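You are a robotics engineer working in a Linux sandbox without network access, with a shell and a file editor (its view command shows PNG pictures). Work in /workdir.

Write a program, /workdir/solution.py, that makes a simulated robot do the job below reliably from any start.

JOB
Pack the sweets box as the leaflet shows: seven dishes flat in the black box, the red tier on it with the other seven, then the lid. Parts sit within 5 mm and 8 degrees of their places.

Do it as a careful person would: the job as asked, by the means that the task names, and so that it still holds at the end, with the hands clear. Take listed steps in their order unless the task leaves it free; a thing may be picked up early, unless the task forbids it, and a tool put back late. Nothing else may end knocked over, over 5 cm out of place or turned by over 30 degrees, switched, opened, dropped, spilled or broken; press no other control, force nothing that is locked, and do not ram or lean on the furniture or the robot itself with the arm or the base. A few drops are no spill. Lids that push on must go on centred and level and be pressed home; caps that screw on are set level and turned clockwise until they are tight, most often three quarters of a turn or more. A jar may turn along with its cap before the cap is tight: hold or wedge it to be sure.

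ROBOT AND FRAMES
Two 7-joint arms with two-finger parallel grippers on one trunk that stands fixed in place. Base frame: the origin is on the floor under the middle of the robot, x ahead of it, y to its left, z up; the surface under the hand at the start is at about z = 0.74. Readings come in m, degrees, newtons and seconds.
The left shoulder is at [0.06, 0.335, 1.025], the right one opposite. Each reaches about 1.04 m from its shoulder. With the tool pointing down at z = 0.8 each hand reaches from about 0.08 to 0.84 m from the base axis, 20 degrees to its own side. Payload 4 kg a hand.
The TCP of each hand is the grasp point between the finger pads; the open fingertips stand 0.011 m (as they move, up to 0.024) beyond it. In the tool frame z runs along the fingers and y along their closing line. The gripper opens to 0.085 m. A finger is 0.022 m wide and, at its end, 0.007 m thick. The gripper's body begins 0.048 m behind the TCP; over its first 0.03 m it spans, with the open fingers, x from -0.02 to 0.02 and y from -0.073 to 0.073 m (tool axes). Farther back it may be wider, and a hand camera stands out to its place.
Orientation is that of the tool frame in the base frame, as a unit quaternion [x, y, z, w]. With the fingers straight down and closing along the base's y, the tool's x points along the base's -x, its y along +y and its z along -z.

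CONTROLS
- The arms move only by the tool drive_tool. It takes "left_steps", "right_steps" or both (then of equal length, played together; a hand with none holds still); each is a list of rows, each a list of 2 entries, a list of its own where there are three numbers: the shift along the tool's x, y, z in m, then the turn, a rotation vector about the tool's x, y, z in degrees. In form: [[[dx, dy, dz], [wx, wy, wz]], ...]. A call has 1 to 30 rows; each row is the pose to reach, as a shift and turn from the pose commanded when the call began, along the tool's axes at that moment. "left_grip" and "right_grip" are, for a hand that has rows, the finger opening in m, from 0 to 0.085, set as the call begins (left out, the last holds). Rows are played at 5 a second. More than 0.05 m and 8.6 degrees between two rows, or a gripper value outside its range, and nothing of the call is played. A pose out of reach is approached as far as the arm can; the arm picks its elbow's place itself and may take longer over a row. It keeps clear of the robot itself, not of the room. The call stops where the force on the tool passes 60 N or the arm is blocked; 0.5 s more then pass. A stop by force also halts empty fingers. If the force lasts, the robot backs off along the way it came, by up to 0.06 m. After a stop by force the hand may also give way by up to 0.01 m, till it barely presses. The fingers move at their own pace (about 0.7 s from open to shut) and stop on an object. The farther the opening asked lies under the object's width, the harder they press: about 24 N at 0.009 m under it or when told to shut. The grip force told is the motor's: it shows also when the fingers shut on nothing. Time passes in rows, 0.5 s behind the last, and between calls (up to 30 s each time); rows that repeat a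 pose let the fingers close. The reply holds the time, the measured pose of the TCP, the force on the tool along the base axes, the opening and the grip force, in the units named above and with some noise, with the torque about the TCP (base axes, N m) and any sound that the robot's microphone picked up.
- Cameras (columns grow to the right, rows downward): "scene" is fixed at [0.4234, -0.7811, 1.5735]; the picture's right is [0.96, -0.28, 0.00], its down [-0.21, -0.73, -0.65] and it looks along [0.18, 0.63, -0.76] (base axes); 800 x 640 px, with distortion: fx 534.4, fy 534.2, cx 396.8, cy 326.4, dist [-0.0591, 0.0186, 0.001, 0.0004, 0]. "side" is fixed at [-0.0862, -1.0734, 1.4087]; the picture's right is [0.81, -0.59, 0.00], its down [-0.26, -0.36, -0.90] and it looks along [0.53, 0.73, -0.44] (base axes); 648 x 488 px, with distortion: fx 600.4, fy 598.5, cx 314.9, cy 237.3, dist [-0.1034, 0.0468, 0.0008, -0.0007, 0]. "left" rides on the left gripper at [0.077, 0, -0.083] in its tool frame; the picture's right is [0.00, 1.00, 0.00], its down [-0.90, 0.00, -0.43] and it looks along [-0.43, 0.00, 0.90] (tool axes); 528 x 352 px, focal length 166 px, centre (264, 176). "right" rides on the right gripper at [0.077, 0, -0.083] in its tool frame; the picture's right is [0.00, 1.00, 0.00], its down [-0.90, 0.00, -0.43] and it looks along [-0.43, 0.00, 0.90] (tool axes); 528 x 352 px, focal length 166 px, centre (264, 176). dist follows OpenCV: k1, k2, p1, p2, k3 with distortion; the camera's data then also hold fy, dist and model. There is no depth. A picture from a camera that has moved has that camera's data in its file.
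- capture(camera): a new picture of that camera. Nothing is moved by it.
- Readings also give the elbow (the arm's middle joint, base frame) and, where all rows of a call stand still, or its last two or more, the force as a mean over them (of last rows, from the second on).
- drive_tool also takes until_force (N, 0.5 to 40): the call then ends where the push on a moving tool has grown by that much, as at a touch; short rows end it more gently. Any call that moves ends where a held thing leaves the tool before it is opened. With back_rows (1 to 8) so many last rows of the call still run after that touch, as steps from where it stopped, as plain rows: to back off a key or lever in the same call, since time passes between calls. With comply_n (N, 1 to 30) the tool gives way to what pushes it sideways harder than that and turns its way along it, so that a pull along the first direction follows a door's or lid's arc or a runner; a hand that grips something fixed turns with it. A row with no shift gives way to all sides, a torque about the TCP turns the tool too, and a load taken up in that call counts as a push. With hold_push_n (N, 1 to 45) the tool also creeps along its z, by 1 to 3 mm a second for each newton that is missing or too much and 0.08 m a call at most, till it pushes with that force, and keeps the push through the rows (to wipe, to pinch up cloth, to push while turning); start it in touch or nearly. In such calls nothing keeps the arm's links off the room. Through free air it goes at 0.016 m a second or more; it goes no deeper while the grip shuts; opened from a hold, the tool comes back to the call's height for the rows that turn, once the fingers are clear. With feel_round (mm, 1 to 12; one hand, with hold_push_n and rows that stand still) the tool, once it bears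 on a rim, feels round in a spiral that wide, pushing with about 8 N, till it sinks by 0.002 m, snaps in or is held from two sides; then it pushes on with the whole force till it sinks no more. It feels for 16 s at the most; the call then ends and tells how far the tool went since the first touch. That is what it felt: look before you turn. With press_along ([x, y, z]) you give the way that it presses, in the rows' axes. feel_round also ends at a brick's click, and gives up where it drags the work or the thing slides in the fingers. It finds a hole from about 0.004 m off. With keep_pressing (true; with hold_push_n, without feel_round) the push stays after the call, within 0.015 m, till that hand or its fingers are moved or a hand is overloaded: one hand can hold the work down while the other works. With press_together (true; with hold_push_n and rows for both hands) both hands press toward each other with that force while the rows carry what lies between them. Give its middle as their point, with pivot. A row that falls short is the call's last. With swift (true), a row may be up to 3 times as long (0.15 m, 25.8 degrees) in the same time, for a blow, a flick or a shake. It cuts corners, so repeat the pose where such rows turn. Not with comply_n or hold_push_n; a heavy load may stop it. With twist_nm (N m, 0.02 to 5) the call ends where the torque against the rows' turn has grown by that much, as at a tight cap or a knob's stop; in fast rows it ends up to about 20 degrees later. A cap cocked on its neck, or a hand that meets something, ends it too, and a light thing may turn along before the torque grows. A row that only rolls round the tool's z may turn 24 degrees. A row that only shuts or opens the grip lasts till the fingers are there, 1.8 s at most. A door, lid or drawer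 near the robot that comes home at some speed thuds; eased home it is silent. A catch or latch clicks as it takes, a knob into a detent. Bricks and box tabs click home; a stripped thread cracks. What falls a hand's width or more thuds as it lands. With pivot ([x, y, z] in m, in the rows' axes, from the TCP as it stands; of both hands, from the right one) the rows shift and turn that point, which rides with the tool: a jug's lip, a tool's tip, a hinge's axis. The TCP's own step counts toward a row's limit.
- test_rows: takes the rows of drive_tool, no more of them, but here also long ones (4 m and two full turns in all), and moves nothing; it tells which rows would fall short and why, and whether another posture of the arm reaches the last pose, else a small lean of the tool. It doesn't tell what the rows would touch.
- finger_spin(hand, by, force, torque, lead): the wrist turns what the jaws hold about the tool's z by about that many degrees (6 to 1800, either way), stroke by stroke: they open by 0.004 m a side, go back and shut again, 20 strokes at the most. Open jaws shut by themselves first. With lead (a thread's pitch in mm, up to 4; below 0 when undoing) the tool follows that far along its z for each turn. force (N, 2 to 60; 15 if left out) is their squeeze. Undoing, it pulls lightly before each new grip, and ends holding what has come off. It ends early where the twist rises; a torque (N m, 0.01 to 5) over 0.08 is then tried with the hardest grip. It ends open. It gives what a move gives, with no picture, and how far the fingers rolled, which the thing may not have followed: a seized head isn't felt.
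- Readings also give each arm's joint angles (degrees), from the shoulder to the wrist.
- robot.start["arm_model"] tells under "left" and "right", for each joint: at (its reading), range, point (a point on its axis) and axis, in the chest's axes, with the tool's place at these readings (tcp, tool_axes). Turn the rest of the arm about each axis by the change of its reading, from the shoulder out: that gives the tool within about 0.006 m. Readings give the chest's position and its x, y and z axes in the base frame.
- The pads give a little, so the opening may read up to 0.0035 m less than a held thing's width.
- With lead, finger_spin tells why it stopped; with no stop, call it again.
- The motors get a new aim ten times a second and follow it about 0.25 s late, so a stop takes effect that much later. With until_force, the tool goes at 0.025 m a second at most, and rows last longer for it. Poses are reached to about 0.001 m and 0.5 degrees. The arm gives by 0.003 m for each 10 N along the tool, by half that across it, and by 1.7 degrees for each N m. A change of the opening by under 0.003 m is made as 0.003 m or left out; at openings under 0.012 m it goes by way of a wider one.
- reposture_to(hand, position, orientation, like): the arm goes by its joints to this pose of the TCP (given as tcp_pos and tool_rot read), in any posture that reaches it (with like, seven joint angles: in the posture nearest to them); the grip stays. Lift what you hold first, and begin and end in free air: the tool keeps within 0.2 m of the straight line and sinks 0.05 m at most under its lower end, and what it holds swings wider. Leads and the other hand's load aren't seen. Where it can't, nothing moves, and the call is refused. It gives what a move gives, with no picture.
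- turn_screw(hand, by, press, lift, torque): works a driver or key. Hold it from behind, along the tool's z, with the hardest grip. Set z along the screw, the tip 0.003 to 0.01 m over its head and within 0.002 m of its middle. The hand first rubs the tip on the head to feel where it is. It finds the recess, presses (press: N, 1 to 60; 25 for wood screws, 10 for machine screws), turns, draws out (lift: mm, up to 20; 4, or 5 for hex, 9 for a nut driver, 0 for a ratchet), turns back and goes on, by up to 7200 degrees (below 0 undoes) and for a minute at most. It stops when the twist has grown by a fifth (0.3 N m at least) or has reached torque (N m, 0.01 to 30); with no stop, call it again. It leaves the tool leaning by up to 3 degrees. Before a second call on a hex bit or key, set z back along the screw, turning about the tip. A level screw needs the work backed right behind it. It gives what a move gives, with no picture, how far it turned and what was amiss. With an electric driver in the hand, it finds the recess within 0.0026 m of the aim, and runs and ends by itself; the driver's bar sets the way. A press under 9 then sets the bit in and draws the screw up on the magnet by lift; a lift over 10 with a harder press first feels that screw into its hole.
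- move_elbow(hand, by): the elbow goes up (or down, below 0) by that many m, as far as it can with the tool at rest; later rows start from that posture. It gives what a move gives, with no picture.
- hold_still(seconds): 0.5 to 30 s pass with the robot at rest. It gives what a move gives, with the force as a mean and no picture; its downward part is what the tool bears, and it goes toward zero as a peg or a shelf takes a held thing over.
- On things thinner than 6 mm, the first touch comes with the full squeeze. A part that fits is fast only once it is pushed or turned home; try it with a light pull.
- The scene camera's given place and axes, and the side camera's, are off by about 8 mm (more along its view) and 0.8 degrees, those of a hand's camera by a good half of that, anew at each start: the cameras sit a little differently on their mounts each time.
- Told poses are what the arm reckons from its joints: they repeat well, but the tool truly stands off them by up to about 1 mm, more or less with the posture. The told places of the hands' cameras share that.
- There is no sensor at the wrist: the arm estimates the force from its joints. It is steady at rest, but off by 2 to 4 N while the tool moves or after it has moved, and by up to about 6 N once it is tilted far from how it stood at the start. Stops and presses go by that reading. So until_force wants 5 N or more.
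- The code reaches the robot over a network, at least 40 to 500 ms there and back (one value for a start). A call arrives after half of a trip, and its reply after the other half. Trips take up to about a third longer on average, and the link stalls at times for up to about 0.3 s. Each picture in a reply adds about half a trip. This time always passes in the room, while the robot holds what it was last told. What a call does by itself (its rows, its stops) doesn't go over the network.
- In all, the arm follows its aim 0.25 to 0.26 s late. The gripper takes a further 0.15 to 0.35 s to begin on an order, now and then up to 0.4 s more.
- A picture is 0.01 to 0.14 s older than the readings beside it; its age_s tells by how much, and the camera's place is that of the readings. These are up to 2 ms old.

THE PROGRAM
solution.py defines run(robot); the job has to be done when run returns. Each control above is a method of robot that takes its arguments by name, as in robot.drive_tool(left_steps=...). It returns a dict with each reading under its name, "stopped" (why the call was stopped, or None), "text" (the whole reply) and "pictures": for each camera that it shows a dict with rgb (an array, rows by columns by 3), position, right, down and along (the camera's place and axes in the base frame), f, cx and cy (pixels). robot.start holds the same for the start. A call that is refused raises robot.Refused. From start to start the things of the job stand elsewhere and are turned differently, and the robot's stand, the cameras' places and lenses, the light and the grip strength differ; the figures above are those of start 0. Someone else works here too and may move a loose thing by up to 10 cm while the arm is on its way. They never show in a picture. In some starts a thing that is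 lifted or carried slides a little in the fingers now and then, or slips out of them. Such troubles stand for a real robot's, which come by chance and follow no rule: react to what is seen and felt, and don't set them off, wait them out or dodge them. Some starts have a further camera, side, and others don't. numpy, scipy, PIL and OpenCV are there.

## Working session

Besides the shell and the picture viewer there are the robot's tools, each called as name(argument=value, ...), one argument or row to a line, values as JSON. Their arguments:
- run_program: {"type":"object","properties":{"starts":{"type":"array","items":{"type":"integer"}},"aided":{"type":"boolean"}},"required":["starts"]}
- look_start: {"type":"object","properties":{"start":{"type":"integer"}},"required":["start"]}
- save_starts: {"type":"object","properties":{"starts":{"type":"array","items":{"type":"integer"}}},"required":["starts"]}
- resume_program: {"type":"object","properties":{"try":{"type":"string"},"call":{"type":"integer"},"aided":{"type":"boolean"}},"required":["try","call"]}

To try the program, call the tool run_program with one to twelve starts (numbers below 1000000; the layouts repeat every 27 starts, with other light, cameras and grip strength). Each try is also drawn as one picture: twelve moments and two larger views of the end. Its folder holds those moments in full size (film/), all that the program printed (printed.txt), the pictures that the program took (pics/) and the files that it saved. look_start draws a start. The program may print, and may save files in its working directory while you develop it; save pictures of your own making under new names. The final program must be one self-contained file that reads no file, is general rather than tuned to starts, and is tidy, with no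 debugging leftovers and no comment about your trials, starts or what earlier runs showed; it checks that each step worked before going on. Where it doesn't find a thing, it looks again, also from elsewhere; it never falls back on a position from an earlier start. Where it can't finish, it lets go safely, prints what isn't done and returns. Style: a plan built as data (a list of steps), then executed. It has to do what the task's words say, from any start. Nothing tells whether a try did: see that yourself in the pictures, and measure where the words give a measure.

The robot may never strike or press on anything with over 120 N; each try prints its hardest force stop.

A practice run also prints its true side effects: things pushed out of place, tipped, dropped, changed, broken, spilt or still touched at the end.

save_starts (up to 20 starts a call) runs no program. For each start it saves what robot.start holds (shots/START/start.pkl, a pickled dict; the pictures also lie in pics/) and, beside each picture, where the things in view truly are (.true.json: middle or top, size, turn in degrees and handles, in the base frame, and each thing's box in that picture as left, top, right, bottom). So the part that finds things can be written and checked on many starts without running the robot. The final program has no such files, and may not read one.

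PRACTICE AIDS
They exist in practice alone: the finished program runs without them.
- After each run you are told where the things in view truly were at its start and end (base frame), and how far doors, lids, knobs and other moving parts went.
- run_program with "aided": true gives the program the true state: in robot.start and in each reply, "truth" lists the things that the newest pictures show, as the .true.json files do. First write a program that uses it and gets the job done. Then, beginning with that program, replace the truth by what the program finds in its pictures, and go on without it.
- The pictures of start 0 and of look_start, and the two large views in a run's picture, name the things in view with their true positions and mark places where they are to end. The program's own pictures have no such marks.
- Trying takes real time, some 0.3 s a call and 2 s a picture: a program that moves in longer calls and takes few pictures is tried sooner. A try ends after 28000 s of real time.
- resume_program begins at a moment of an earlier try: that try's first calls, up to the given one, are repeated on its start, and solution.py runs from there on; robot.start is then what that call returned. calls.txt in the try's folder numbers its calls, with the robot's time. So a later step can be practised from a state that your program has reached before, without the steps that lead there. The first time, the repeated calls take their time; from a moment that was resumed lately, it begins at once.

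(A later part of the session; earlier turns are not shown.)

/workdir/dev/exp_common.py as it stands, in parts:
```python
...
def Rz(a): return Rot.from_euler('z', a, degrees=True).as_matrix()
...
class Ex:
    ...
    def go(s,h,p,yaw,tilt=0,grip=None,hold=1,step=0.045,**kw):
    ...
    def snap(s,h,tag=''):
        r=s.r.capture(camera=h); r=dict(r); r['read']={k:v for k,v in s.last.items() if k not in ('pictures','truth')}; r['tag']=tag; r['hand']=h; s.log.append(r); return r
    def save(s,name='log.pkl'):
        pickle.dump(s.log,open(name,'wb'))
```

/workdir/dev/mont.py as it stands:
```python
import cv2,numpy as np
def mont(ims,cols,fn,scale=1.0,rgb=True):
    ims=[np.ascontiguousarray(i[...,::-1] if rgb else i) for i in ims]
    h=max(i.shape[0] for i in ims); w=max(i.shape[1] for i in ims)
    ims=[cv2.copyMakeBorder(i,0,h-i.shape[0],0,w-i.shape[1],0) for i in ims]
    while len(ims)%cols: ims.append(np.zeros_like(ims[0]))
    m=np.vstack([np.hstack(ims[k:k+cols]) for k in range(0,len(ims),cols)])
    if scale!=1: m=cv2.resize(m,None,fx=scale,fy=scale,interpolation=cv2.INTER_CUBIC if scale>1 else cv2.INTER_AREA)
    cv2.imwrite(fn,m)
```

View /workdir/tmp/m1.png

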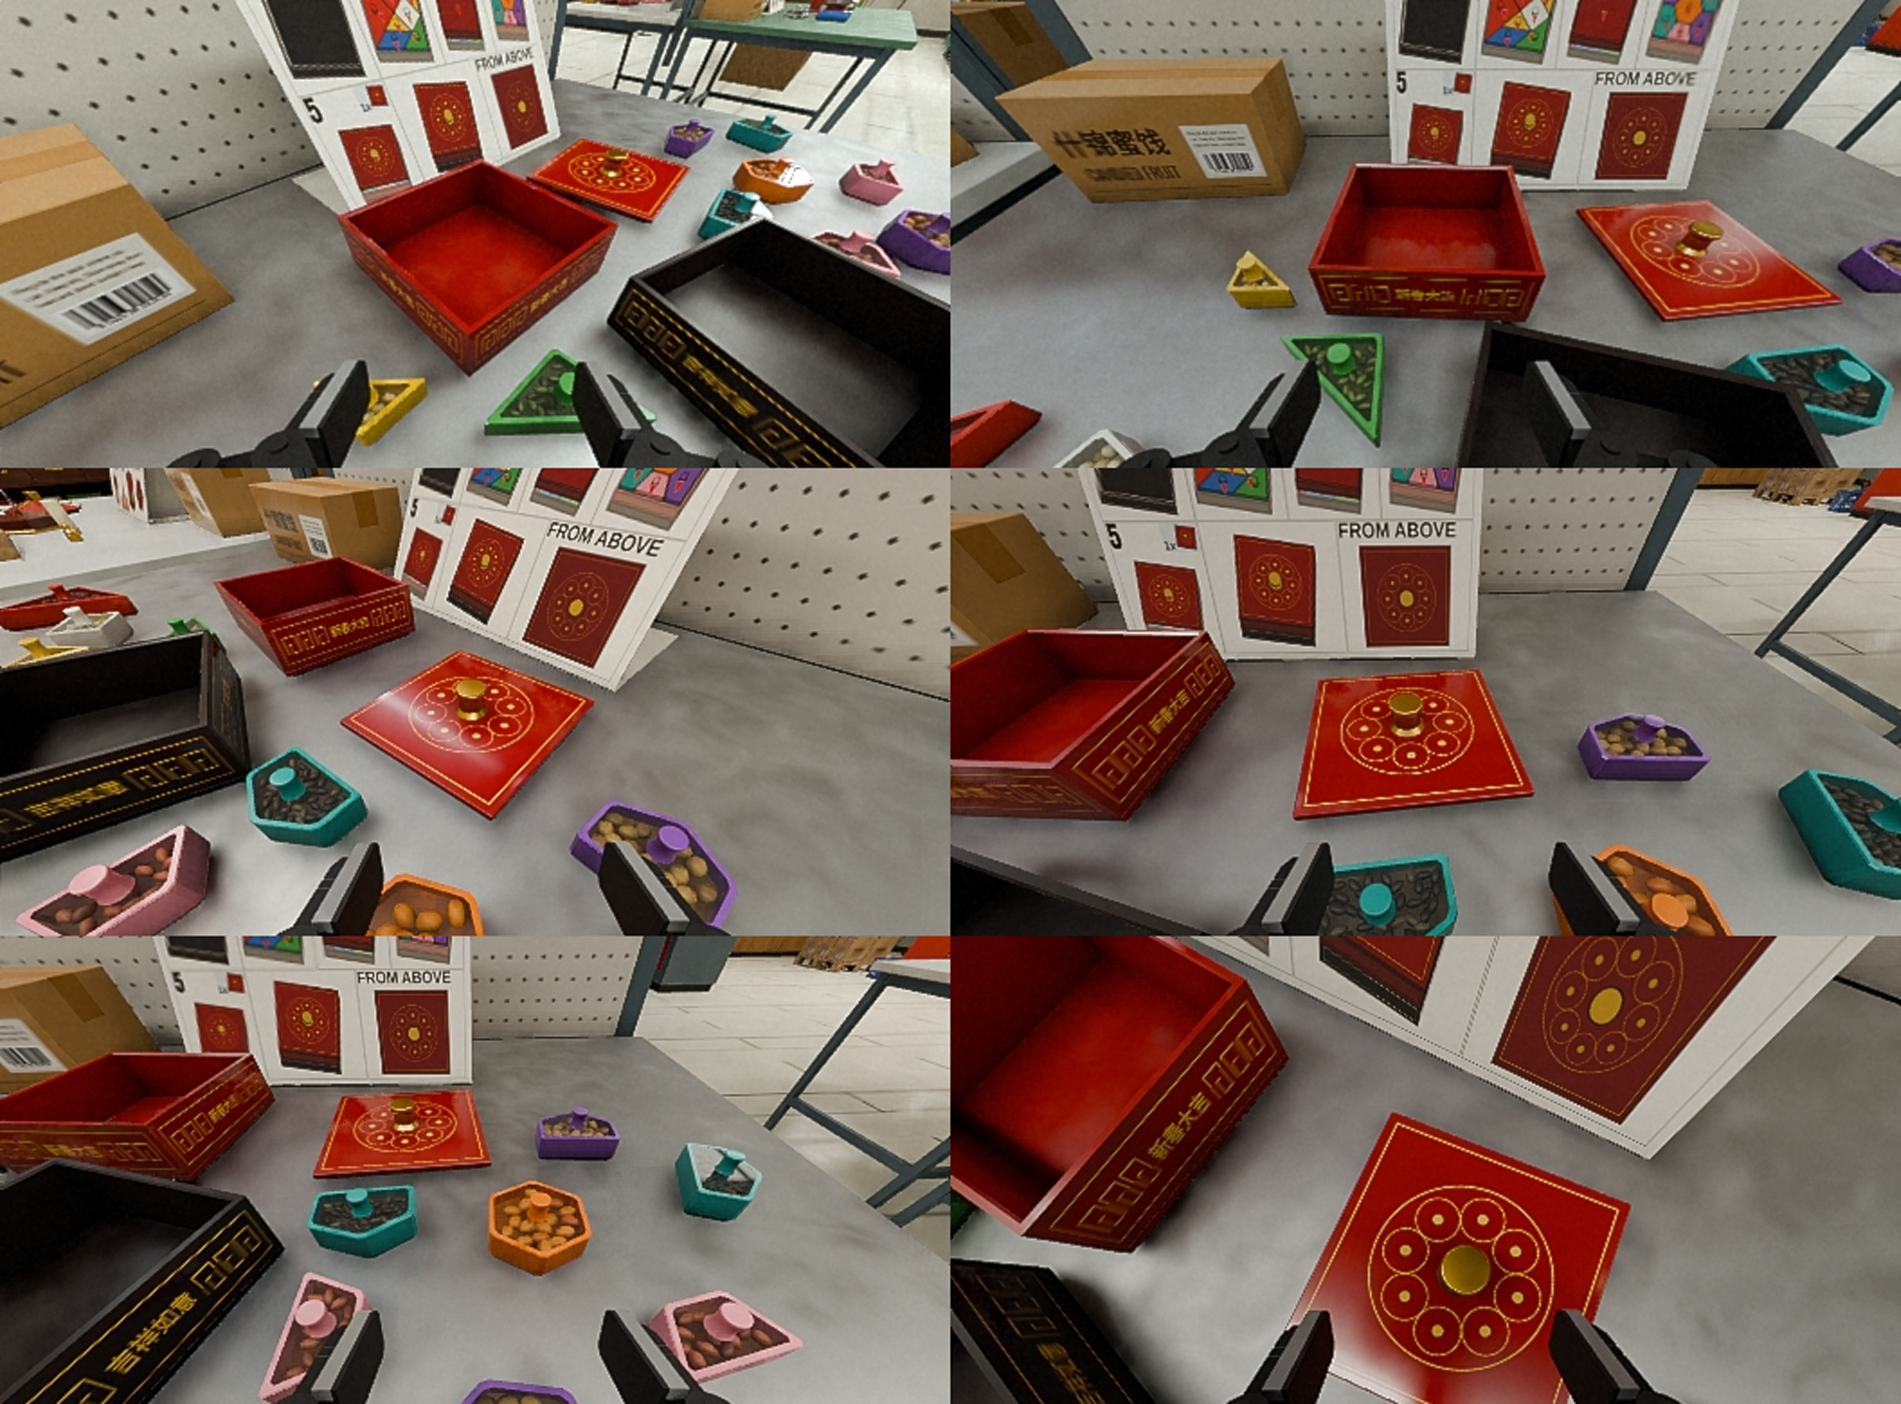

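```bash
cd /workdir; cat > dev/sift_ba.py <<'E'
import sys,pickle,cv2,numpy as np
from scipy.spatial.transform import Rotation as Rot
from scipy.optimize import least_squares
np.set_printoptions(precision=4,suppress=True,linewidth=160)
def told(p):
    R=np.column_stack([p['right'],p['down'],p['along']]); u,_,v=np.linalg.svd(R); return u@v,np.array(p['position'])
def cam(p,m):
    R,C=told(p); return R@Rot.from_rotvec(m[3:6]).as_matrix(),C+R@m[:3]
def rect(p,m,z,c,half,res,yaw=0,cxy=(263.5,175.5)):
    R,C=cam(p,m); g=np.arange(-half,half,res); U,V=np.meshgrid(g,-g)
    a=np.radians(yaw); X=np.stack([c[0]+U*np.cos(a)-V*np.sin(a),c[1]+U*np.sin(a)+V*np.cos(a),np.full_like(U,z)],-1)
    q=(X-C)@R; w=np.maximum(q[...,2],1e-3)
    return cv2.remap(p['rgb'],(166.1*q[...,0]/w+cxy[0]).astype('f4'),(166.1*q[...,1]/w+cxy[1]).astype('f4'),cv2.INTER_CUBIC)
if __name__=='__main__':
  L=pickle.load(open(sys.argv[1],'rb')); out={}
  for h in('left','right'):
    P=[l['pictures'][h] for l in L if l['hand']==h]
    if len(P)<3: continue
    sift=cv2.SIFT_create(contrastThreshold=0.02); F=[]
    for p in P:
        R,C=told(p); c=C+R[:,2]*0.15; im=rect(p,np.zeros(6),0.762,c,0.22,0.0007)
        k,d=sift.detectAndCompute(cv2.cvtColor(im,cv2.COLOR_RGB2GRAY),None)
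        xy=np.array([x.pt for x in k]); X=np.column_stack([c[0]-0.22+xy[:,0]*0.0007,c[1]+0.22-xy[:,1]*0.0007,np.full(len(xy),0.762)])
        q=(X-C)@R; uv=166.1*q[:,:2]/q[:,2:]
        good=(abs(uv[:,0])<255)&(uv[:,1]>-170)&(uv[:,1]<20)&(np.array([x.size for x in k])<12)
        F.append((X[good],uv[good],d[good]))
    M=[]
    for i in range(len(P)):
        for j in range(i):
            if len(F[i][0])<5 or len(F[j][0])<5: continue
            for a,b in cv2.BFMatcher().knnMatch(F[i][2],F[j][2],k=2):
                if a.distance<0.7*b.distance and np.linalg.norm(F[i][0][a.queryIdx]-F[j][0][a.trainIdx])<0.03:
                    M.append((i,j,*F[i][1][a.queryIdx],*F[j][1][a.trainIdx]))
    M=np.array(M); I=M[:,0].astype(int); J=M[:,1].astype(int)
    def res(m):
        cs=[cam(p,m) for p in P]; Rs=np.array([c[0] for c in cs]); Cs=np.array([c[1] for c in cs])
        a=np.einsum('nij,nj->ni',Rs[I],np.column_stack([M[:,2:4]/166.1,np.ones(len(M))])); b=np.einsum('nij,nj->ni',Rs[J],np.column_stack([M[:,4:6]/166.1,np.ones(len(M))]))
        n=np.cross(a,b); n/=np.linalg.norm(n,axis=1)[:,None]
        return np.sum(n*(Cs[I]-Cs[J]),1)*1000
    m=np.zeros(6)
    for s in(3,1,0.5): m=least_squares(res,m,loss='cauchy',f_scale=s,x_scale=0.001).x
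    r=res(m); print(h,len(M),m[:3]*1000,np.degrees(m[3:]),np.median(abs(r))); out[h]=m
  pickle.dump(out,open(sys.argv[1].replace('log.pkl','mount.pkl'),'wb'))
E
python3 dev/sift_ba.py runs/006_start2/log.pkl; python3 dev/sift_ba.py runs/005_start0/log.pkl
cat > tmp/r.py <<'E'
import sys; sys.path.insert(0,'dev')
from sift_ba import *; from mont import *
L=pickle.load(open('runs/006_start2/log.pkl','rb')); m=pickle.load(open('runs/006_start2/mount.pkl','rb'))
import json
T=json.load(open('shots/2/pics/000_scene.true.json'))['things'][3:]
T=[T[k] for k in (1,2,3,4,6,7,10,11)]+[dict(name='or',centre=[0.66,-0.26,0.76],yaw=0)]
ims=[]
for t in T:
    best=None
    for l in L:
        p=l['pictures'][l['hand']]; R,C=cam(p,m[l['hand']]); d=np.array(t['centre'])-C; q=d@R
        s=np.hypot(d[0],d[1])+(1 if q[1]/q[2]>0.1 else 0)
        if best is None or s<best[0]: best=(s,p,l['hand'])
    half=0.09 if t['name'].startswith('red') else 0.065
    im=rect(best[1],m[best[2]],0.764,t['centre'],half,half/300,t['yaw']).copy()
    for k in range(-9,10):
        x=int(round(300+k*0.01/half*300))
        for j in range(-9,10):
            y=int(round(300+j*0.01/half*300)); cv2.circle(im,(x,y),3 if k==0 and j==0 else 1,(255,255,255) if k and j else (0,255,255),-1)
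    ims.append(im[:600,:600])
mont(ims,3,'tmp/m1.png')
E
python3 tmp/r.py
```

```text
left 1396 [-0.1238  1.5764 -5.7789] [-0.3769  0.3515 -0.262 ] 0.6322326087227786
right 1376 [-7.2379 -0.3583  1.0663] [-0.0043  0.1136  0.1882] 0.40857472718574767
left 413 [ 0.8264  0.4338 -4.0592] [ 0.4257 -0.0328  0.1794] 0.4281991524633475
right 395 [ 8.9632 21.9015  6.4463] [ 0.8578  1.111  -1.6414] 0.8868504755804046
```

View /workdir/tmp/m1.png

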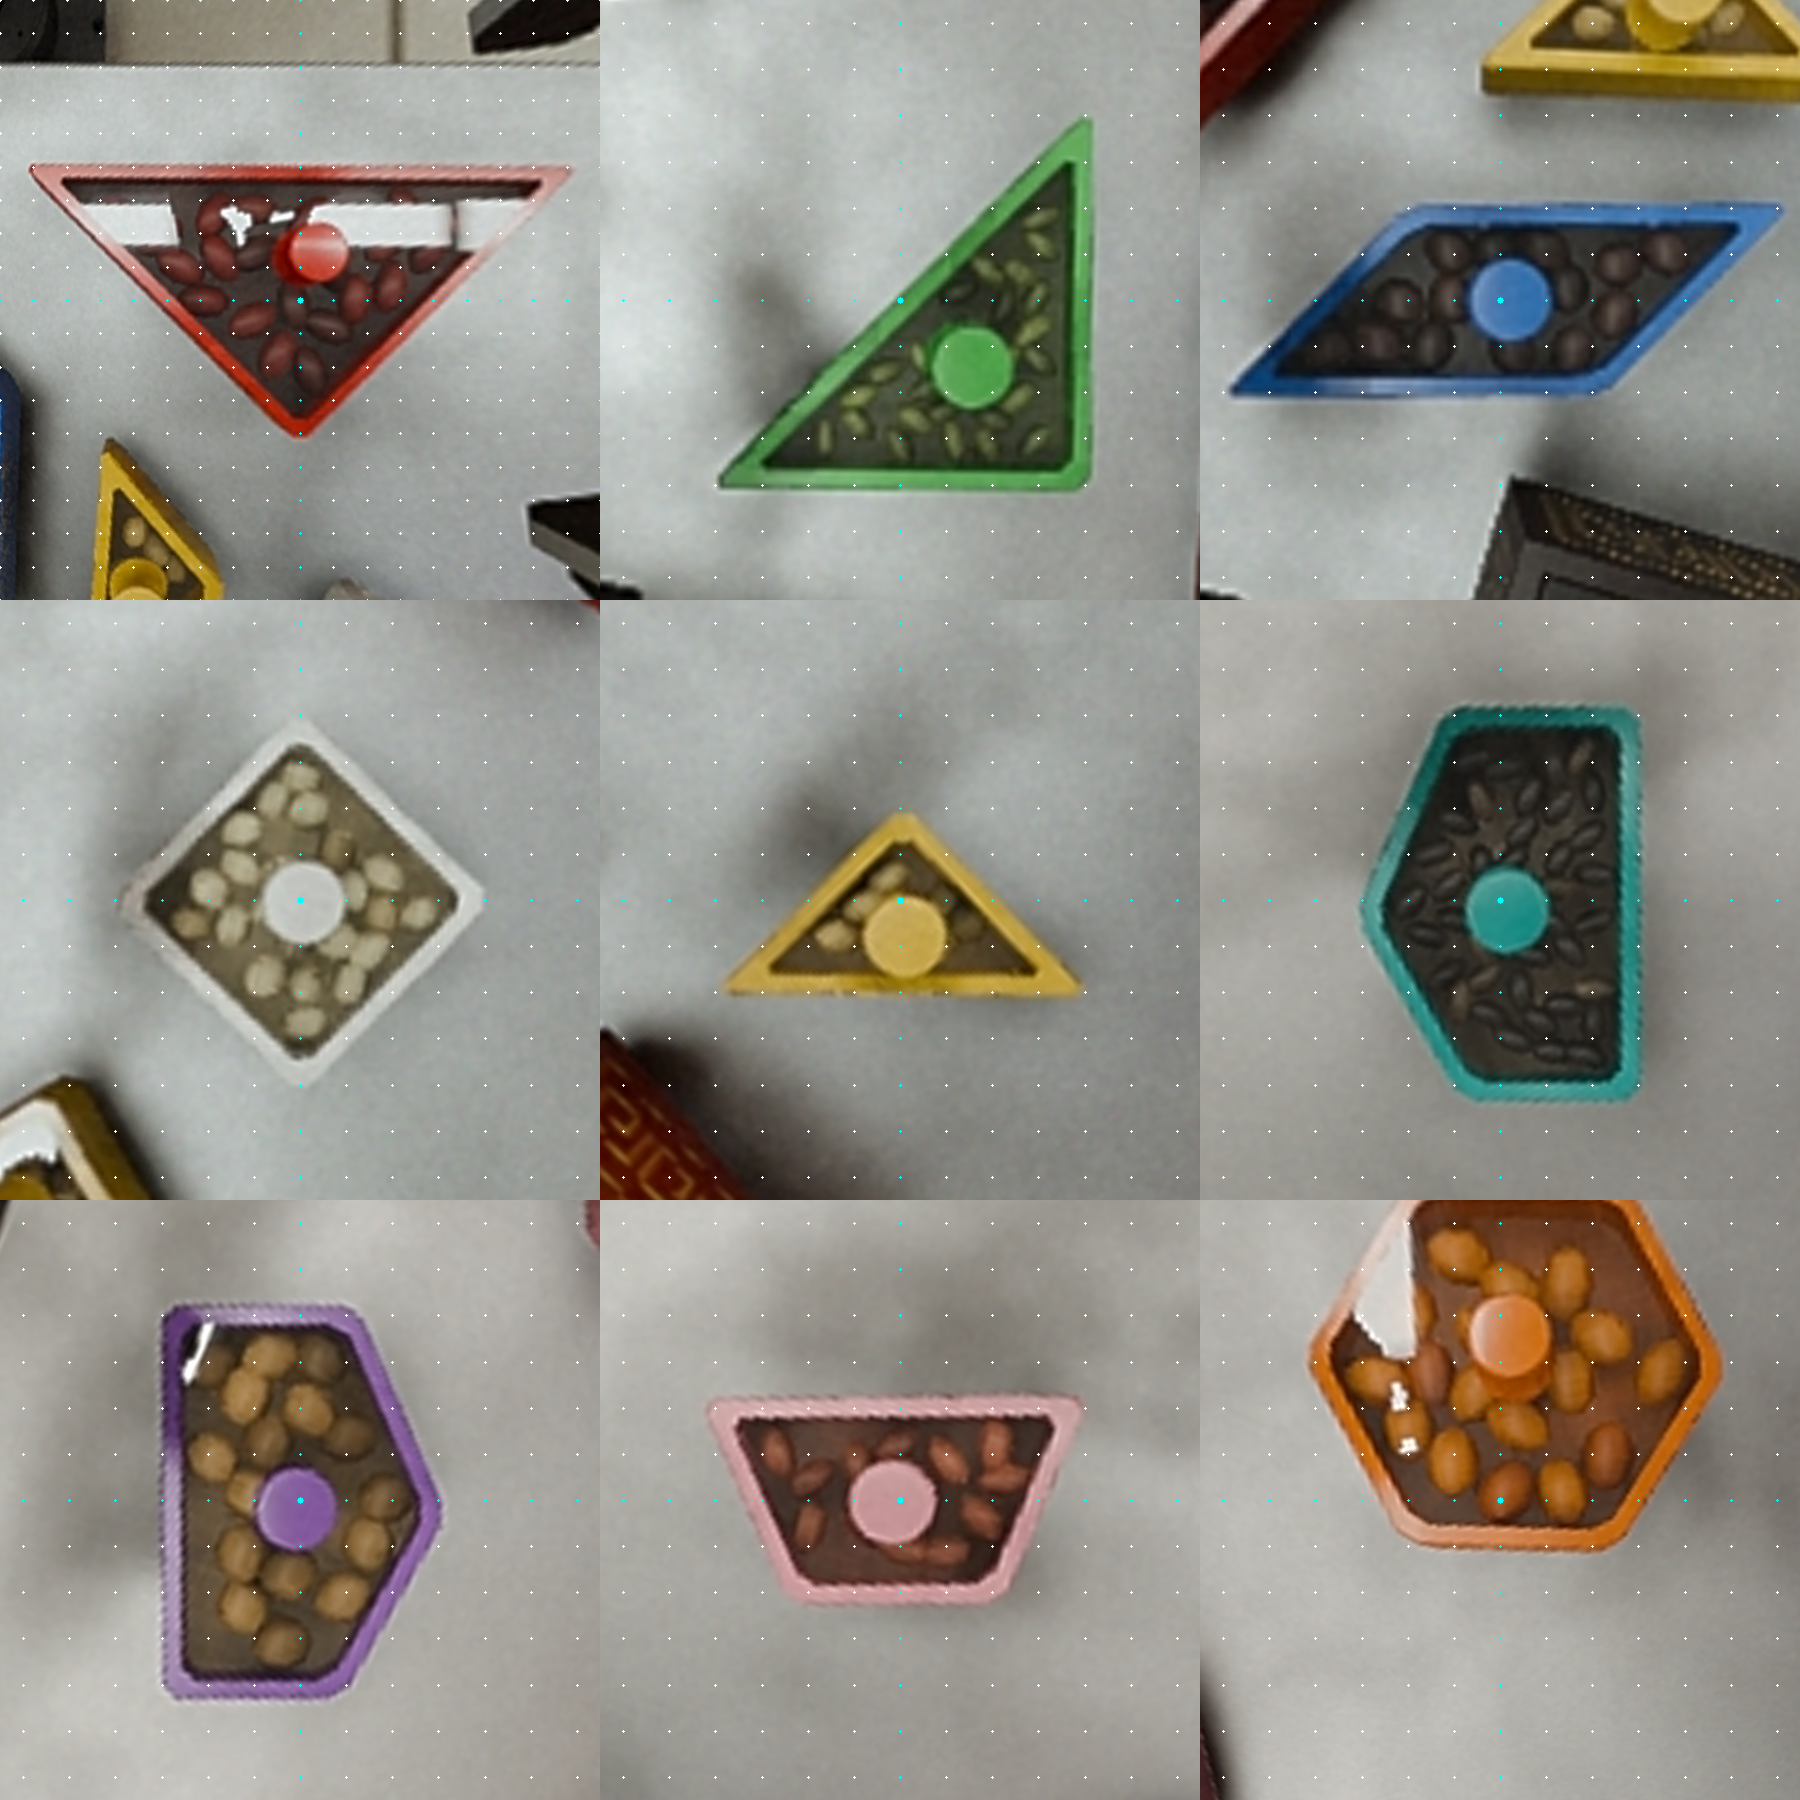

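```bash
cd /workdir; cat > dev/p1_model.py <<'E'
"""Pack the sweets box: a tangram of dishes, the red tier, a flower of dishes, the lid.

Every part is found and measured with the hand cameras by fitting the edges of its model to the
pictures. Lengths are in metres, angles in degrees unless a name says otherwise.
"""
import itertools
from dataclasses import dataclass, field

import cv2
import numpy as np
from scipy.spatial.transform import Rotation

# ---------------------------------------------------------------- rigid motions

UP = np.array([0.0, 0.0, 1.0])


def turn(rotvec):
    """Rotation matrix of a rotation vector in radians."""
    return cv2.Rodrigues(np.asarray(rotvec, float))[0]


def rotvec(rot):
    return Rotation.from_matrix(rot).as_rotvec()


def rot_z(degrees):
    return turn(UP * np.radians(degrees))


def frame(position, rot=np.eye(3)):
    pose = np.eye(4)
    pose[:3, :3], pose[:3, 3] = rot, position
    return pose


def flat(x, y, z, yaw):
    return frame([x, y, z], rot_z(yaw))


def inverse(pose):
    return frame(-pose[:3, :3].T @ pose[:3, 3], pose[:3, :3].T)


def apply(pose, points):
    return np.asarray(points) @ pose[:3, :3].T + pose[:3, 3]


def shifted(pose, by):
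    return frame(pose[:3, 3] + by, pose[:3, :3])


def nudged(pose, step):
    """The pose shifted by step[:3] and turned about its own origin by step[3:] (base axes, radians)."""
    return frame(pose[:3, 3] + step[:3], turn(step[3:]) @ pose[:3, :3])


def yaw_of(pose):
    return np.degrees(np.arctan2(pose[1, 0] - pose[0, 1], pose[0, 0] + pose[1, 1]))


def tilt_of(pose):
    return np.degrees(np.arccos(np.clip(pose[2, 2], -1, 1)))


def wrap(angle, period=360.0):
    return (angle + period / 2) % period - period / 2


def unit(vectors):
    return vectors / np.maximum(np.linalg.norm(vectors, axis=-1, keepdims=True), 1e-12)


# ---------------------------------------------------------------- the parts and the leaflet

TABLE = 0.74
PATTERN = 0.086
DISH_GAP, DISH_HEIGHT, DISH_RIM = 0.001, 0.024, 0.004
KNOB_RADIUS, KNOB_TOP = 0.0075, 0.044
BOX_HALF, BOX_HEIGHT, BOX_WALL, BOX_FLOOR = 0.0915, 0.058, 0.004, 0.004
FOOT = 0.006
LID_TOP, LID_KNOB_RADIUS, LID_KNOB_TOP = 0.012, 0.013, 0.038

HEX_X, HEX_Y = 0.54, 0.54 * np.sqrt(0.75)
TANGRAM = [("red", [(-1, 1), (0, 0), (1, 1)]),
           ("red", [(-1, -1), (0, 0), (-1, 1)]),
           ("green", [(1, 0), (0, -1), (1, -1)]),
           ("blue", [(-1, -1), (0, -1), (0.5, -0.5), (-0.5, -0.5)]),
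           ("yellow", [(1, 1), (0.5, 0.5), (1, 0)]),
           ("white", [(0, 0), (0.5, -0.5), (1, 0), (0.5, 0.5)]),
           ("yellow", [(0.5, -0.5), (0, 0), (-0.5, -0.5)])]
FLOWER = [("purple", [(-1, 1), (-1, 0), (-HEX_X, 0), (-HEX_X / 2, HEX_Y), (-0.5, 1)]),
          ("teal", [(1, 1), (0.5, 1), (HEX_X / 2, HEX_Y), (HEX_X, 0), (1, 0)]),
          ("purple", [(1, -1), (1, 0), (HEX_X, 0), (HEX_X / 2, -HEX_Y), (0.5, -1)]),
          ("teal", [(-1, -1), (-0.5, -1), (-HEX_X / 2, -HEX_Y), (-HEX_X, 0), (-1, 0)]),
          ("pink", [(0.5, 1), (-0.5, 1), (-HEX_X / 2, HEX_Y), (HEX_X / 2, HEX_Y)]),
          ("pink", [(-0.5, -1), (0.5, -1), (HEX_X / 2, -HEX_Y), (-HEX_X / 2, -HEX_Y)]),
          ("orange", [(HEX_X * np.cos(a), HEX_X * np.sin(a)) for a in np.radians(range(0, 360, 60))])]
SYMMETRY = {"blue": 2, "white": 4, "orange": 6, "box": 4, "tier": 4, "lid": 4}

OUTER, INNER, BOTTOM, KNOB, CORNER = range(5)


def outward(polygon):
    """Outward normals of the sides of an anticlockwise polygon."""
    sides = unit(np.roll(polygon, -1, 0) - polygon)
    return np.column_stack([sides[:, 1], -sides[:, 0]])


def inset(polygon, by):
    after = outward(polygon)
    before = np.roll(after, 1, 0)
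    return polygon - by * (before + after) / (1 + np.sum(before * after, 1, keepdims=True))


def centroid(polygon):
    after = np.roll(polygon, -1, 0)
    areas = polygon[:, 0] * after[:, 1] - polygon[:, 1] * after[:, 0]
    return (polygon + after).T @ areas / (3 * areas.sum())


def square(half):
    return half * np.array([(-1.0, -1), (1, -1), (1, 1), (-1, 1)])


def circle(radius, corners=16):
    angles = np.arange(corners) * 2 * np.pi / corners
    return radius * np.column_stack([np.cos(angles), np.sin(angles)])


def at_height(points, z):
    return np.column_stack([points, np.full(len(points), z)])


class Solid:
    """An upright convex prism."""

    def __init__(self, polygon, low, high):
        normals = outward(polygon)
        self.normals = np.vstack([at_height(normals, 0), UP, -UP])
        self.offsets = np.r_[np.sum(normals * polygon, 1), high, -low]
        self.corners = np.vstack([at_height(polygon, low), at_height(polygon, high)])

    def depth(self, points):
        """How deep the points lie inside; below zero, about how far outside."""
        return (self.offsets - points @ self.normals.T).min(-1)

    def blocks(self, eye, points, margin):
        """Which of the sight lines from the eye to the points pass through the solid grown by the margin."""
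        room = self.offsets + margin - self.normals @ eye
        rate = (points - eye) @ self.normals.T
        cut = room / np.where(np.abs(rate) < 1e-12, 1e-12, rate)
        enter = np.where(rate < 0, cut, 0).max(1)
        leave = np.where(rate >= 0, cut, 1).min(1)
        return np.maximum(enter, 0) < np.minimum(leave, 1)


class Shape:
    """The model of one kind of part: convex solids, and points along the edges that show in pictures."""

    def __init__(self, name, outline, top):
        self.name, self.outline, self.top = name, outline, top
        self.period = 360.0 / SYMMETRY.get(name, 1)
        self.radius = np.linalg.norm(outline, axis=1).max()
        self.solids = []
        self.points, self.tangents, self.sides = np.zeros((3, 0, 3))
        self.edges = np.zeros(0, int)

    def add_points(self, points, tangent, side, edge):
        count = len(points)
        self.points = np.vstack([self.points, points])
        self.tangents = np.vstack([self.tangents, np.tile(tangent, (count, 1))])
        self.sides = np.vstack([self.sides, np.tile(side, (count, 1))])
        self.edges = np.r_[self.edges, np.full(count, edge)]

    def add_ring(self, polygon, z, edge, spacing, spare):
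        """Points round a level polygon; 'sides' are the normals of the upright faces that meet there."""
        for start, end, normal in zip(polygon, np.roll(polygon, -1, 0), outward(polygon)):
            length = np.linalg.norm(end - start)
            count = max(1, int((length - 2 * spare) / spacing))
            along = spare + (np.arange(count) + 0.5) * (length - 2 * spare) / count
            tangent = (end - start) / length
            side = -normal if edge == INNER else normal
            self.add_points(at_height(start + along[:, None] * tangent, z), [*tangent, 0], [*side, 0], edge)


def dish_shape(name, outline):
    shape = Shape(name, outline, DISH_HEIGHT)
    shape.solids = [Solid(outline, 0, DISH_HEIGHT), Solid(circle(KNOB_RADIUS, 8), DISH_HEIGHT, KNOB_TOP)]
    shape.add_ring(outline, DISH_HEIGHT, OUTER, 0.0025, 0.005)
    shape.add_ring(inset(outline, DISH_RIM), DISH_HEIGHT, INNER, 0.0025, 0.003)
    shape.add_ring(outline, 0, BOTTOM, 0.005, 0.005)
    shape.add_ring(circle(KNOB_RADIUS), KNOB_TOP, KNOB, 1, 0)
    return shape


def tray_shape(name, foot):
    top = foot + BOX_HEIGHT
    outer, inner = square(BOX_HALF), square(BOX_HALF - BOX_WALL)
    shape = Shape(name, outer, top)
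    shape.solids = [Solid(np.array([outer[k - 1], outer[k], inner[k], inner[k - 1]]), foot, top) for k in range(4)]
    shape.solids.append(Solid(outer, foot, foot + BOX_FLOOR))
    shape.add_ring(outer, top, OUTER, 0.004, 0.004)
    shape.add_ring(inner, top, INNER, 0.004, 0.004)
    shape.add_ring(outer, foot, BOTTOM, 0.006, 0.004)
    return shape


def lid_shape():
    shape = Shape("lid", square(BOX_HALF), LID_TOP)
    shape.solids = [Solid(shape.outline, FOOT, LID_TOP), Solid(circle(LID_KNOB_RADIUS, 8), LID_TOP, LID_KNOB_TOP)]
    shape.add_ring(shape.outline, LID_TOP, OUTER, 0.004, 0.004)
    shape.add_ring(shape.outline, FOOT, BOTTOM, 0.004, 0.004)
    shape.add_ring(circle(LID_KNOB_RADIUS, 24), LID_KNOB_TOP, KNOB, 1, 0)
    return shape


def heading(vector):
    return np.degrees(np.arctan2(vector[1], vector[0]))


def read_pattern(pattern, shapes):
    """The places (kind, x, y, yaw) of a pattern's dishes in their tray; adds each new kind to the shapes."""
    places = []
    for name, corners in pattern:
        tile = PATTERN * np.array(corners, float)
        middle = centroid(tile)
        outline = inset(tile, DISH_GAP) - middle
        if name not in shapes:
            shapes[name] = dish_shape(name, outline)
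        first = shapes[name].outline
        places.append((name, *middle, heading(outline[1] - outline[0]) - heading(first[1] - first[0])))
    return places


SHAPES = {"box": tray_shape("box", 0), "tier": tray_shape("tier", FOOT), "lid": lid_shape()}
PLACES = {"box": read_pattern(TANGRAM, SHAPES), "tier": read_pattern(FLOWER, SHAPES)}
E
cat > dev/geo.py <<'E'
import sys; sys.path.insert(0,'dev')
from p1_model import *
import pickle,json
from sift_ba import told
from mont import mont
np.set_printoptions(precision=3,suppress=True,linewidth=170)
L=pickle.load(open('runs/006_start2/log.pkl','rb')); M=pickle.load(open('runs/006_start2/mount.pkl','rb'))
for h in M:
    o=[]
    for l in L:
        if l['hand']==h:
            R=Rotation.from_quat(l['read'][h+'_tool_rot']).as_matrix(); Rc,C=told(l['pictures'][h])
            o.append(np.r_[1000*R.T@(C-l['read'][h+'_tcp_pos']),np.degrees(rotvec(R.T@Rc))])
    print(h,np.mean(o,0),np.std(o,0))
print(PLACES)
T=json.load(open('shots/2/pics/000_scene.true.json'))['things']
things=[]
for t in T:
    n={'sweets box':'box','upper tier':'tier','sweets box lid':'lid'}.get(t['name'],t['name'].split()[0])
    s=SHAPES[n]; off={'yellow':90}.get(n,0)
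    o=s.outline@rot_z(off)[:2,:2].T*(1 if n!='yellow' else 1)
    if n=='yellow': off=-90; o=s.outline@rot_z(off)[:2,:2].T
    c=(o.max(0)+o.min(0))/2
    p=np.array(t['centre'][:2])-rot_z(t['yaw'])[:2,:2]@c
    things.append([n,flat(*p,TABLE,t['yaw']+off)])
things.append(['orange',flat(0.659,-0.228,TABLE,0)])
pickle.dump(things,open('tmp/things2.pkl','wb'))
ims=[]
for k in (1,9,31,36,48,64):
    l=L[k]; p=l['pictures'][l['hand']]; R,C=told(p); m=M[l['hand']]; C=C+R@m[:3]; R=R@turn(m[3:])
    im=cv2.resize(p['rgb'],None,fx=3,fy=3,interpolation=cv2.INTER_CUBIC)
    for n,P in things:
        q=(apply(P,SHAPES[n].points)-C)@R; q=q[q[:,2]>0.02]; uv=166.1*q[:,:2]/q[:,2:]+[264,176]
        for u in uv: cv2.circle(im,(int(u[0]*3),int(u[1]*3)),1,(0,255,255),-1)
    ims.append(im[:700,330:1250])
mont(ims,2,'tmp/m1.png',0.9)
E
python3 dev/geo.py
```

```text
left [ 75.887   0.702 -82.052 -19.988 -19.972  88.406] [0.261 0.194 0.23  0.087 0.116 0.062]
right [ 76.737   0.721 -82.329 -20.023 -19.954  88.387] [0.171 0.201 0.192 0.103 0.118 0.057]
{'box': [('red', np.float64(0.0), np.float64(0.05733333333333333), np.float64(0.0)), ('red', np.float64(-0.05733333333333333), np.float64(0.0), np.float64(90.0)), ('green', np.float64(0.05733333333333333), np.float64(-0.05733333333333333), np.float64(0.0)), ('blue', np.float64(-0.021500000000000002), np.float64(-0.06450000000000002), np.float64(0.0)), ('yellow', np.float64(0.07166666666666666), np.float64(0.043), np.float64(0.0)), ('white', np.float64(0.043000000000000003), np.float64(0.0), np.float64(0.0)), ('yellow', np.float64(0.0), np.float64(-0.028666666666666667), np.float64(270.0))], 'tier': [('purple', np.float64(-0.05958178935593704), np.float64(0.043280954597138675), np.float64(0.0)), ('teal', np.float64(0.05958178935593704), np.float64(0.043280954597138675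), np.float64(0.0)), ('purple', np.float64(0.05958178935593704), np.float64(-0.043280954597138675), np.float64(180.0)), ('teal', np.float64(-0.05958178935593704), np.float64(-0.043280954597138675), np.float64(-180.0)), ('pink', np.float64(0.0), np.float64(0.06538828941204299), np.float64(0.0)), ('pink', np.float64(0.0), np.float64(-0.06538828941204299), np.float64(-180.0)), ('orange', np.float64(-1.2886961885324147e-18), np.float64(1.866975032567201e-18), np.float64(0.0))]}
```

View /workdir/tmp/m1.png

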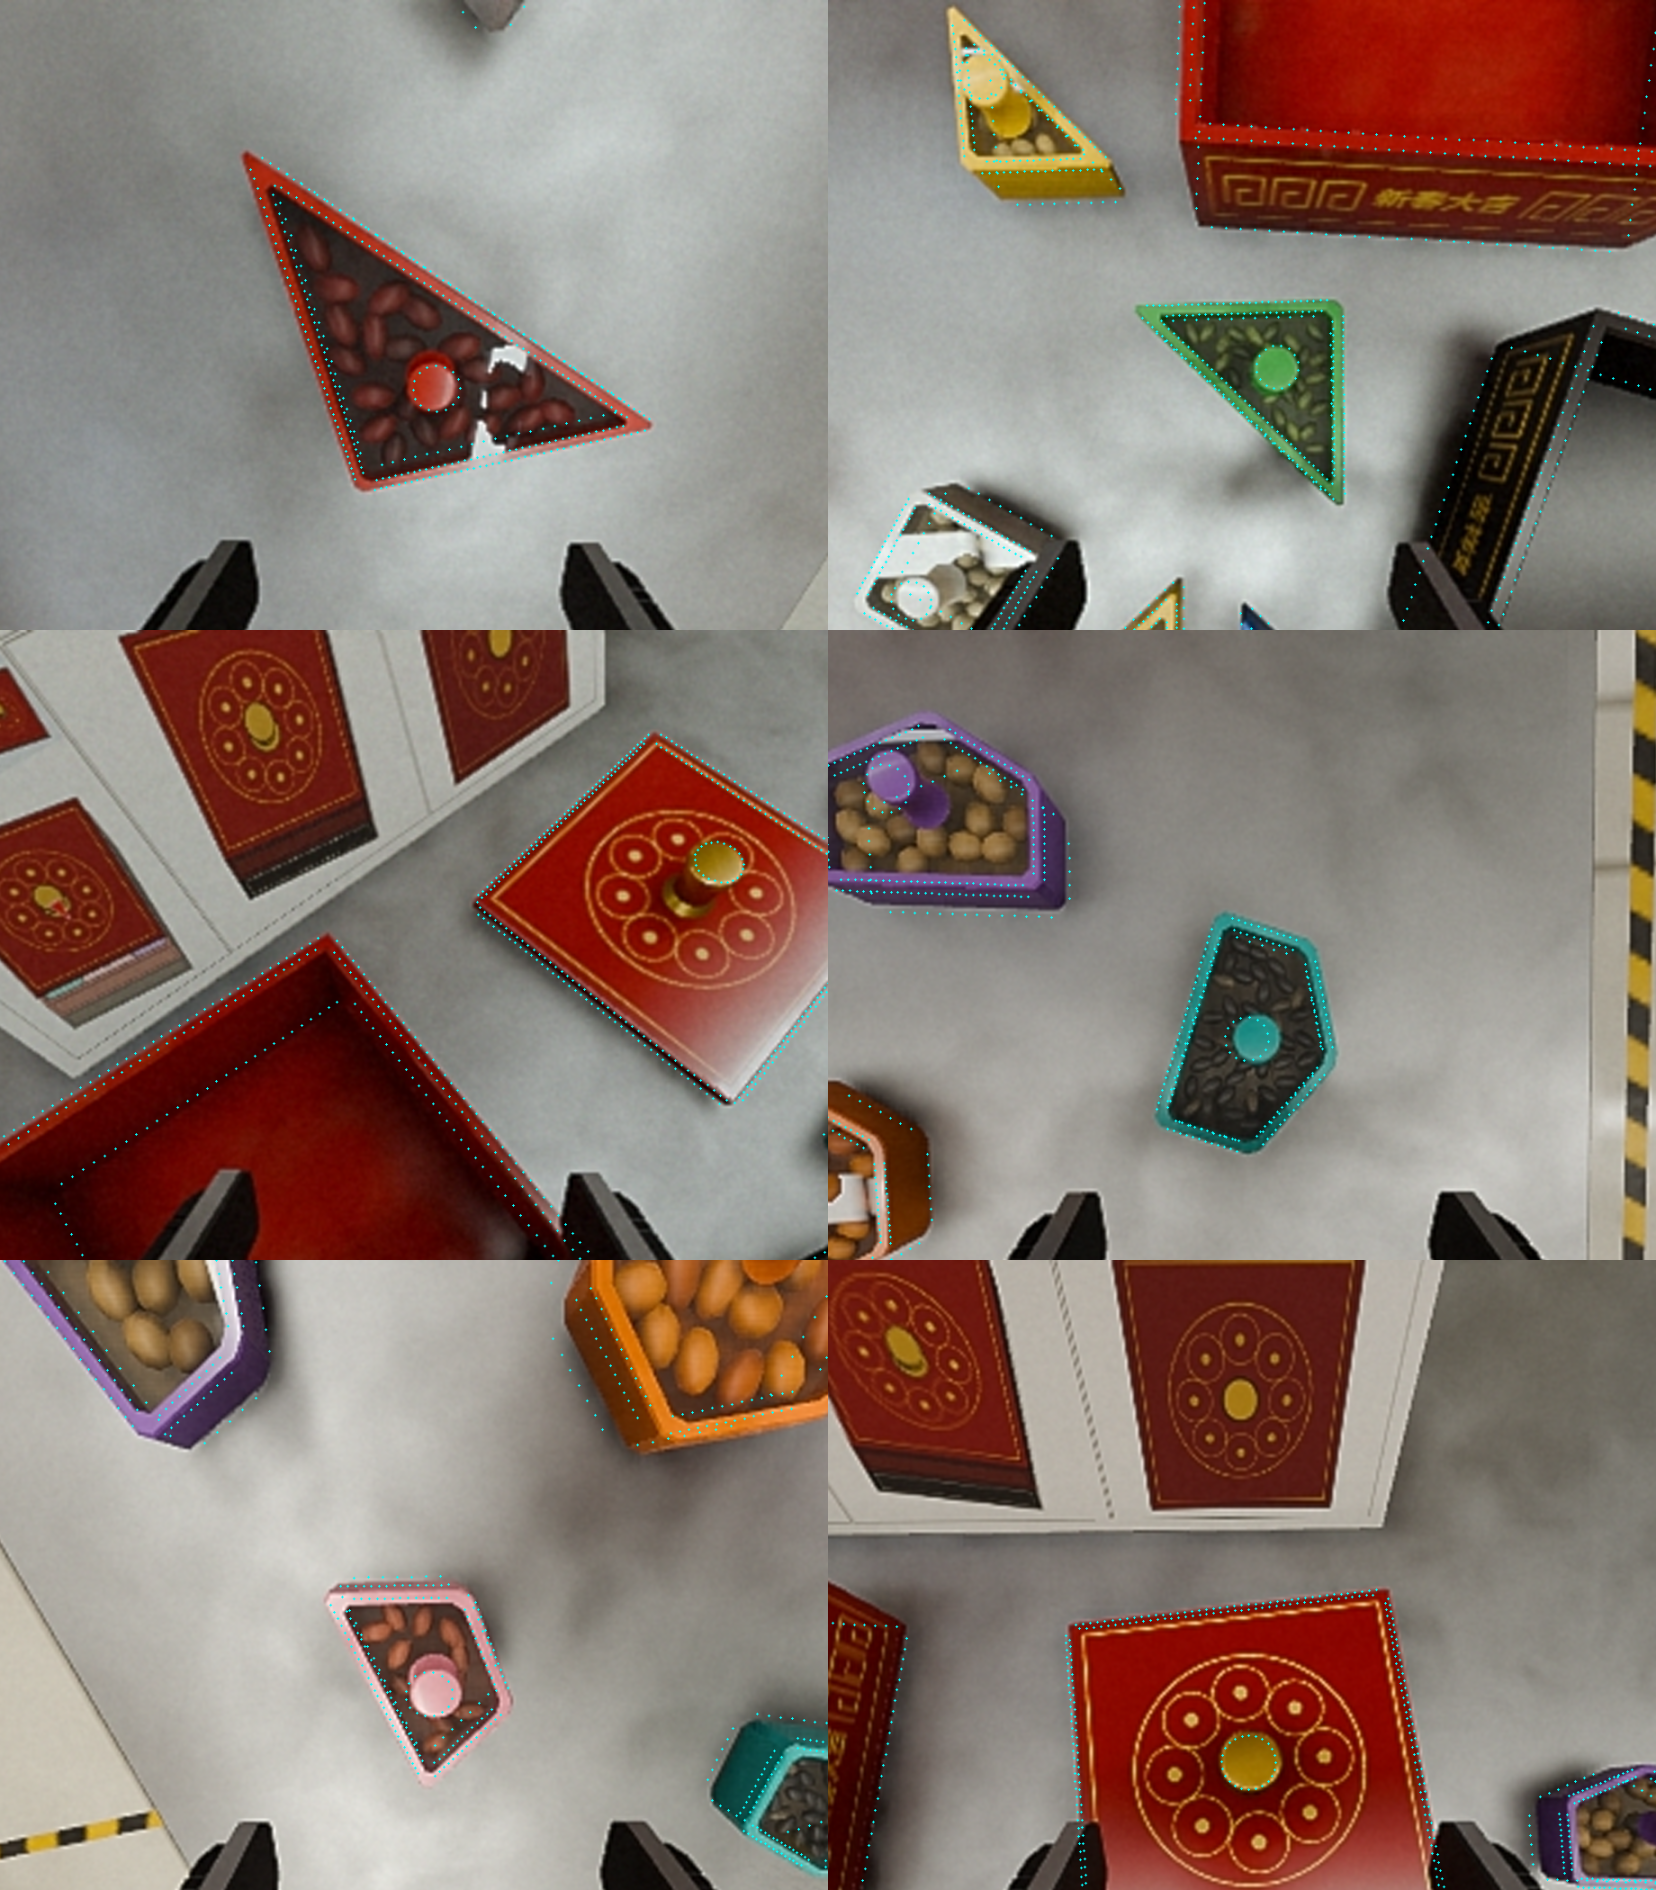

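```bash
cd /workdir; cat > dev/e1.py <<'E'
def run(robot):
    e=Ex(robot); h='left'
    e.go('right',[0.3,-0.45,1.0],90)
    e.go(h,[0.72,0.5,0.9],360)
    e.go(h,[0.72,0.5,0.81],360)
    for w in (0.085,0.06,0.045,0.035,0.025,0.015,0.0):
        e.go(h,[0.72,0.5,0.81],360,grip=w,hold=4); e.snap(h,'w%g'%w)
    e.go(h,[0.72,0.5,0.78],360,grip=0.015,hold=3)
    r=e.go(h,[0.72,0.5,0.755],360,step=0.003,hold=0,until_force=5); print(r['text'])
    r=robot.hold_still(seconds=1); print(r['text'])
    e.go(h,[0.72,0.5,0.85],360,grip=0.035)
    print('small steps')
    p=np.array([0.72,0.5,0.85])
    for d in ([0.0005,0,0],[0.0005,0,0],[0.0005,0,0],[-0.0005,0,0],[-0.0005,0,0],[0,0.0005,0],[0,0.0005,0],[0,-0.0003,0],[0,-0.0003,0],[0,0,-0.01],[0,0,-0.01],[0,0,-0.01]):
        p=p+d; e.go(h,p,360,hold=0); r=robot.hold_still(seconds=0.5); print('   ',r[h+'_tcp_pos'],r[h+'_tool_rot'])
    # green dish
    k=[0.6839,0.2570]; k=list(np.array([0.67,0.27])+Rz(2)[:2,:2]@[0.0143,-0.0143])
    e.go(h,k+[0.85],360); e.snap(h,'above')
    e.go(h,k+[0.791],360); e.snap(h,'at')
    r=e.go(h,k+[0.791],360,grip=0.0,hold=0); print(r['text']); e.snap(h,'grip')
    e.go(h,k+[0.83],360); e.snap(h,'lift'); r=robot.hold_still(seconds=1); print(r['text'])
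    e.go(h,k+[0.83],270); e.snap(h,'turn')
    e.go(h,k+[0.83],360)
    e.go(h,k+[0.796],360)
    r=e.go(h,k+[0.785],360,step=0.002,hold=0,until_force=5); print(r['text']); e.snap(h,'down')
    r=e.go(h,e.cur[h][0],360,grip=0.03,hold=0); print(r['text']); e.snap(h,'open')
    e.go(h,k+[0.9],360,grip=0.04)
    # tier by its left wall
    k=list(np.array([0.834,0.193])+Rz(-3)[:2,:2]@[0,0.0895])
    e.go(h,k+[0.87],357,20); e.snap(h,'tier above')
    e.go(h,k+[0.80],357,20); e.snap(h,'tier at')
    r=e.go(h,k+[0.80],357,20,grip=0,hold=0); print(r['text']); e.snap(h,'tier grip')
    e.go(h,k+[0.88],357,20,step=0.015); e.snap(h,'tier lift'); r=robot.hold_still(seconds=1); print(r['text'])
    e.go('right',[0.66,0.0,0.85],30,65); e.snap('right','tier side')
    e.go('right',[0.66,0.0,0.8],40,75); e.snap('right','tier side')
    e.go('right',[0.6,-0.2,0.9],0,30,grip=0.05)
    e.go(h,k+[0.81],357,20,step=0.015)
    r=e.go(h,k+[0.79],357,20,step=0.002,hold=0,until_force=7)
    e.go(h,e.cur[h][0],357,20,grip=0.03,hold=0); e.go(h,k+[0.9],357,20); e.go(h,[0.6,0.3,0.9],360,30)
    h='right'; k=[0.839,-0.097]
    e.go(h,k+[0.85],15,25); e.snap(h,'lid above')
    e.go(h,k+[0.782],15,25); e.snap(h,'lid at')
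    r=e.go(h,k+[0.782],15,25,grip=0,hold=0); print(r['text']); e.snap(h,'lid grip')
    e.go(h,k+[0.92],15,25,step=0.02); e.snap(h,'lid lift'); r=robot.hold_still(seconds=1); print(r['text'])
    e.go('left',[0.68,0.12,0.87],320,70); e.snap('left','lid side')
    e.go('left',[0.68,0.1,0.85],320,85); e.snap('left','lid side')
    e.go('left',[0.5,0.35,0.95],360,30)
    e.go(h,k+[0.79],15,25,step=0.02)
    r=e.go(h,k+[0.775],15,25,step=0.002,hold=0,until_force=7)
    e.go(h,e.cur[h][0],15,25,grip=0.05,hold=0); e.go(h,k+[0.9],15,25)
    e.save()
E
cat dev/exp_common.py dev/e1.py > solution.py
```

```text
(no output)
```

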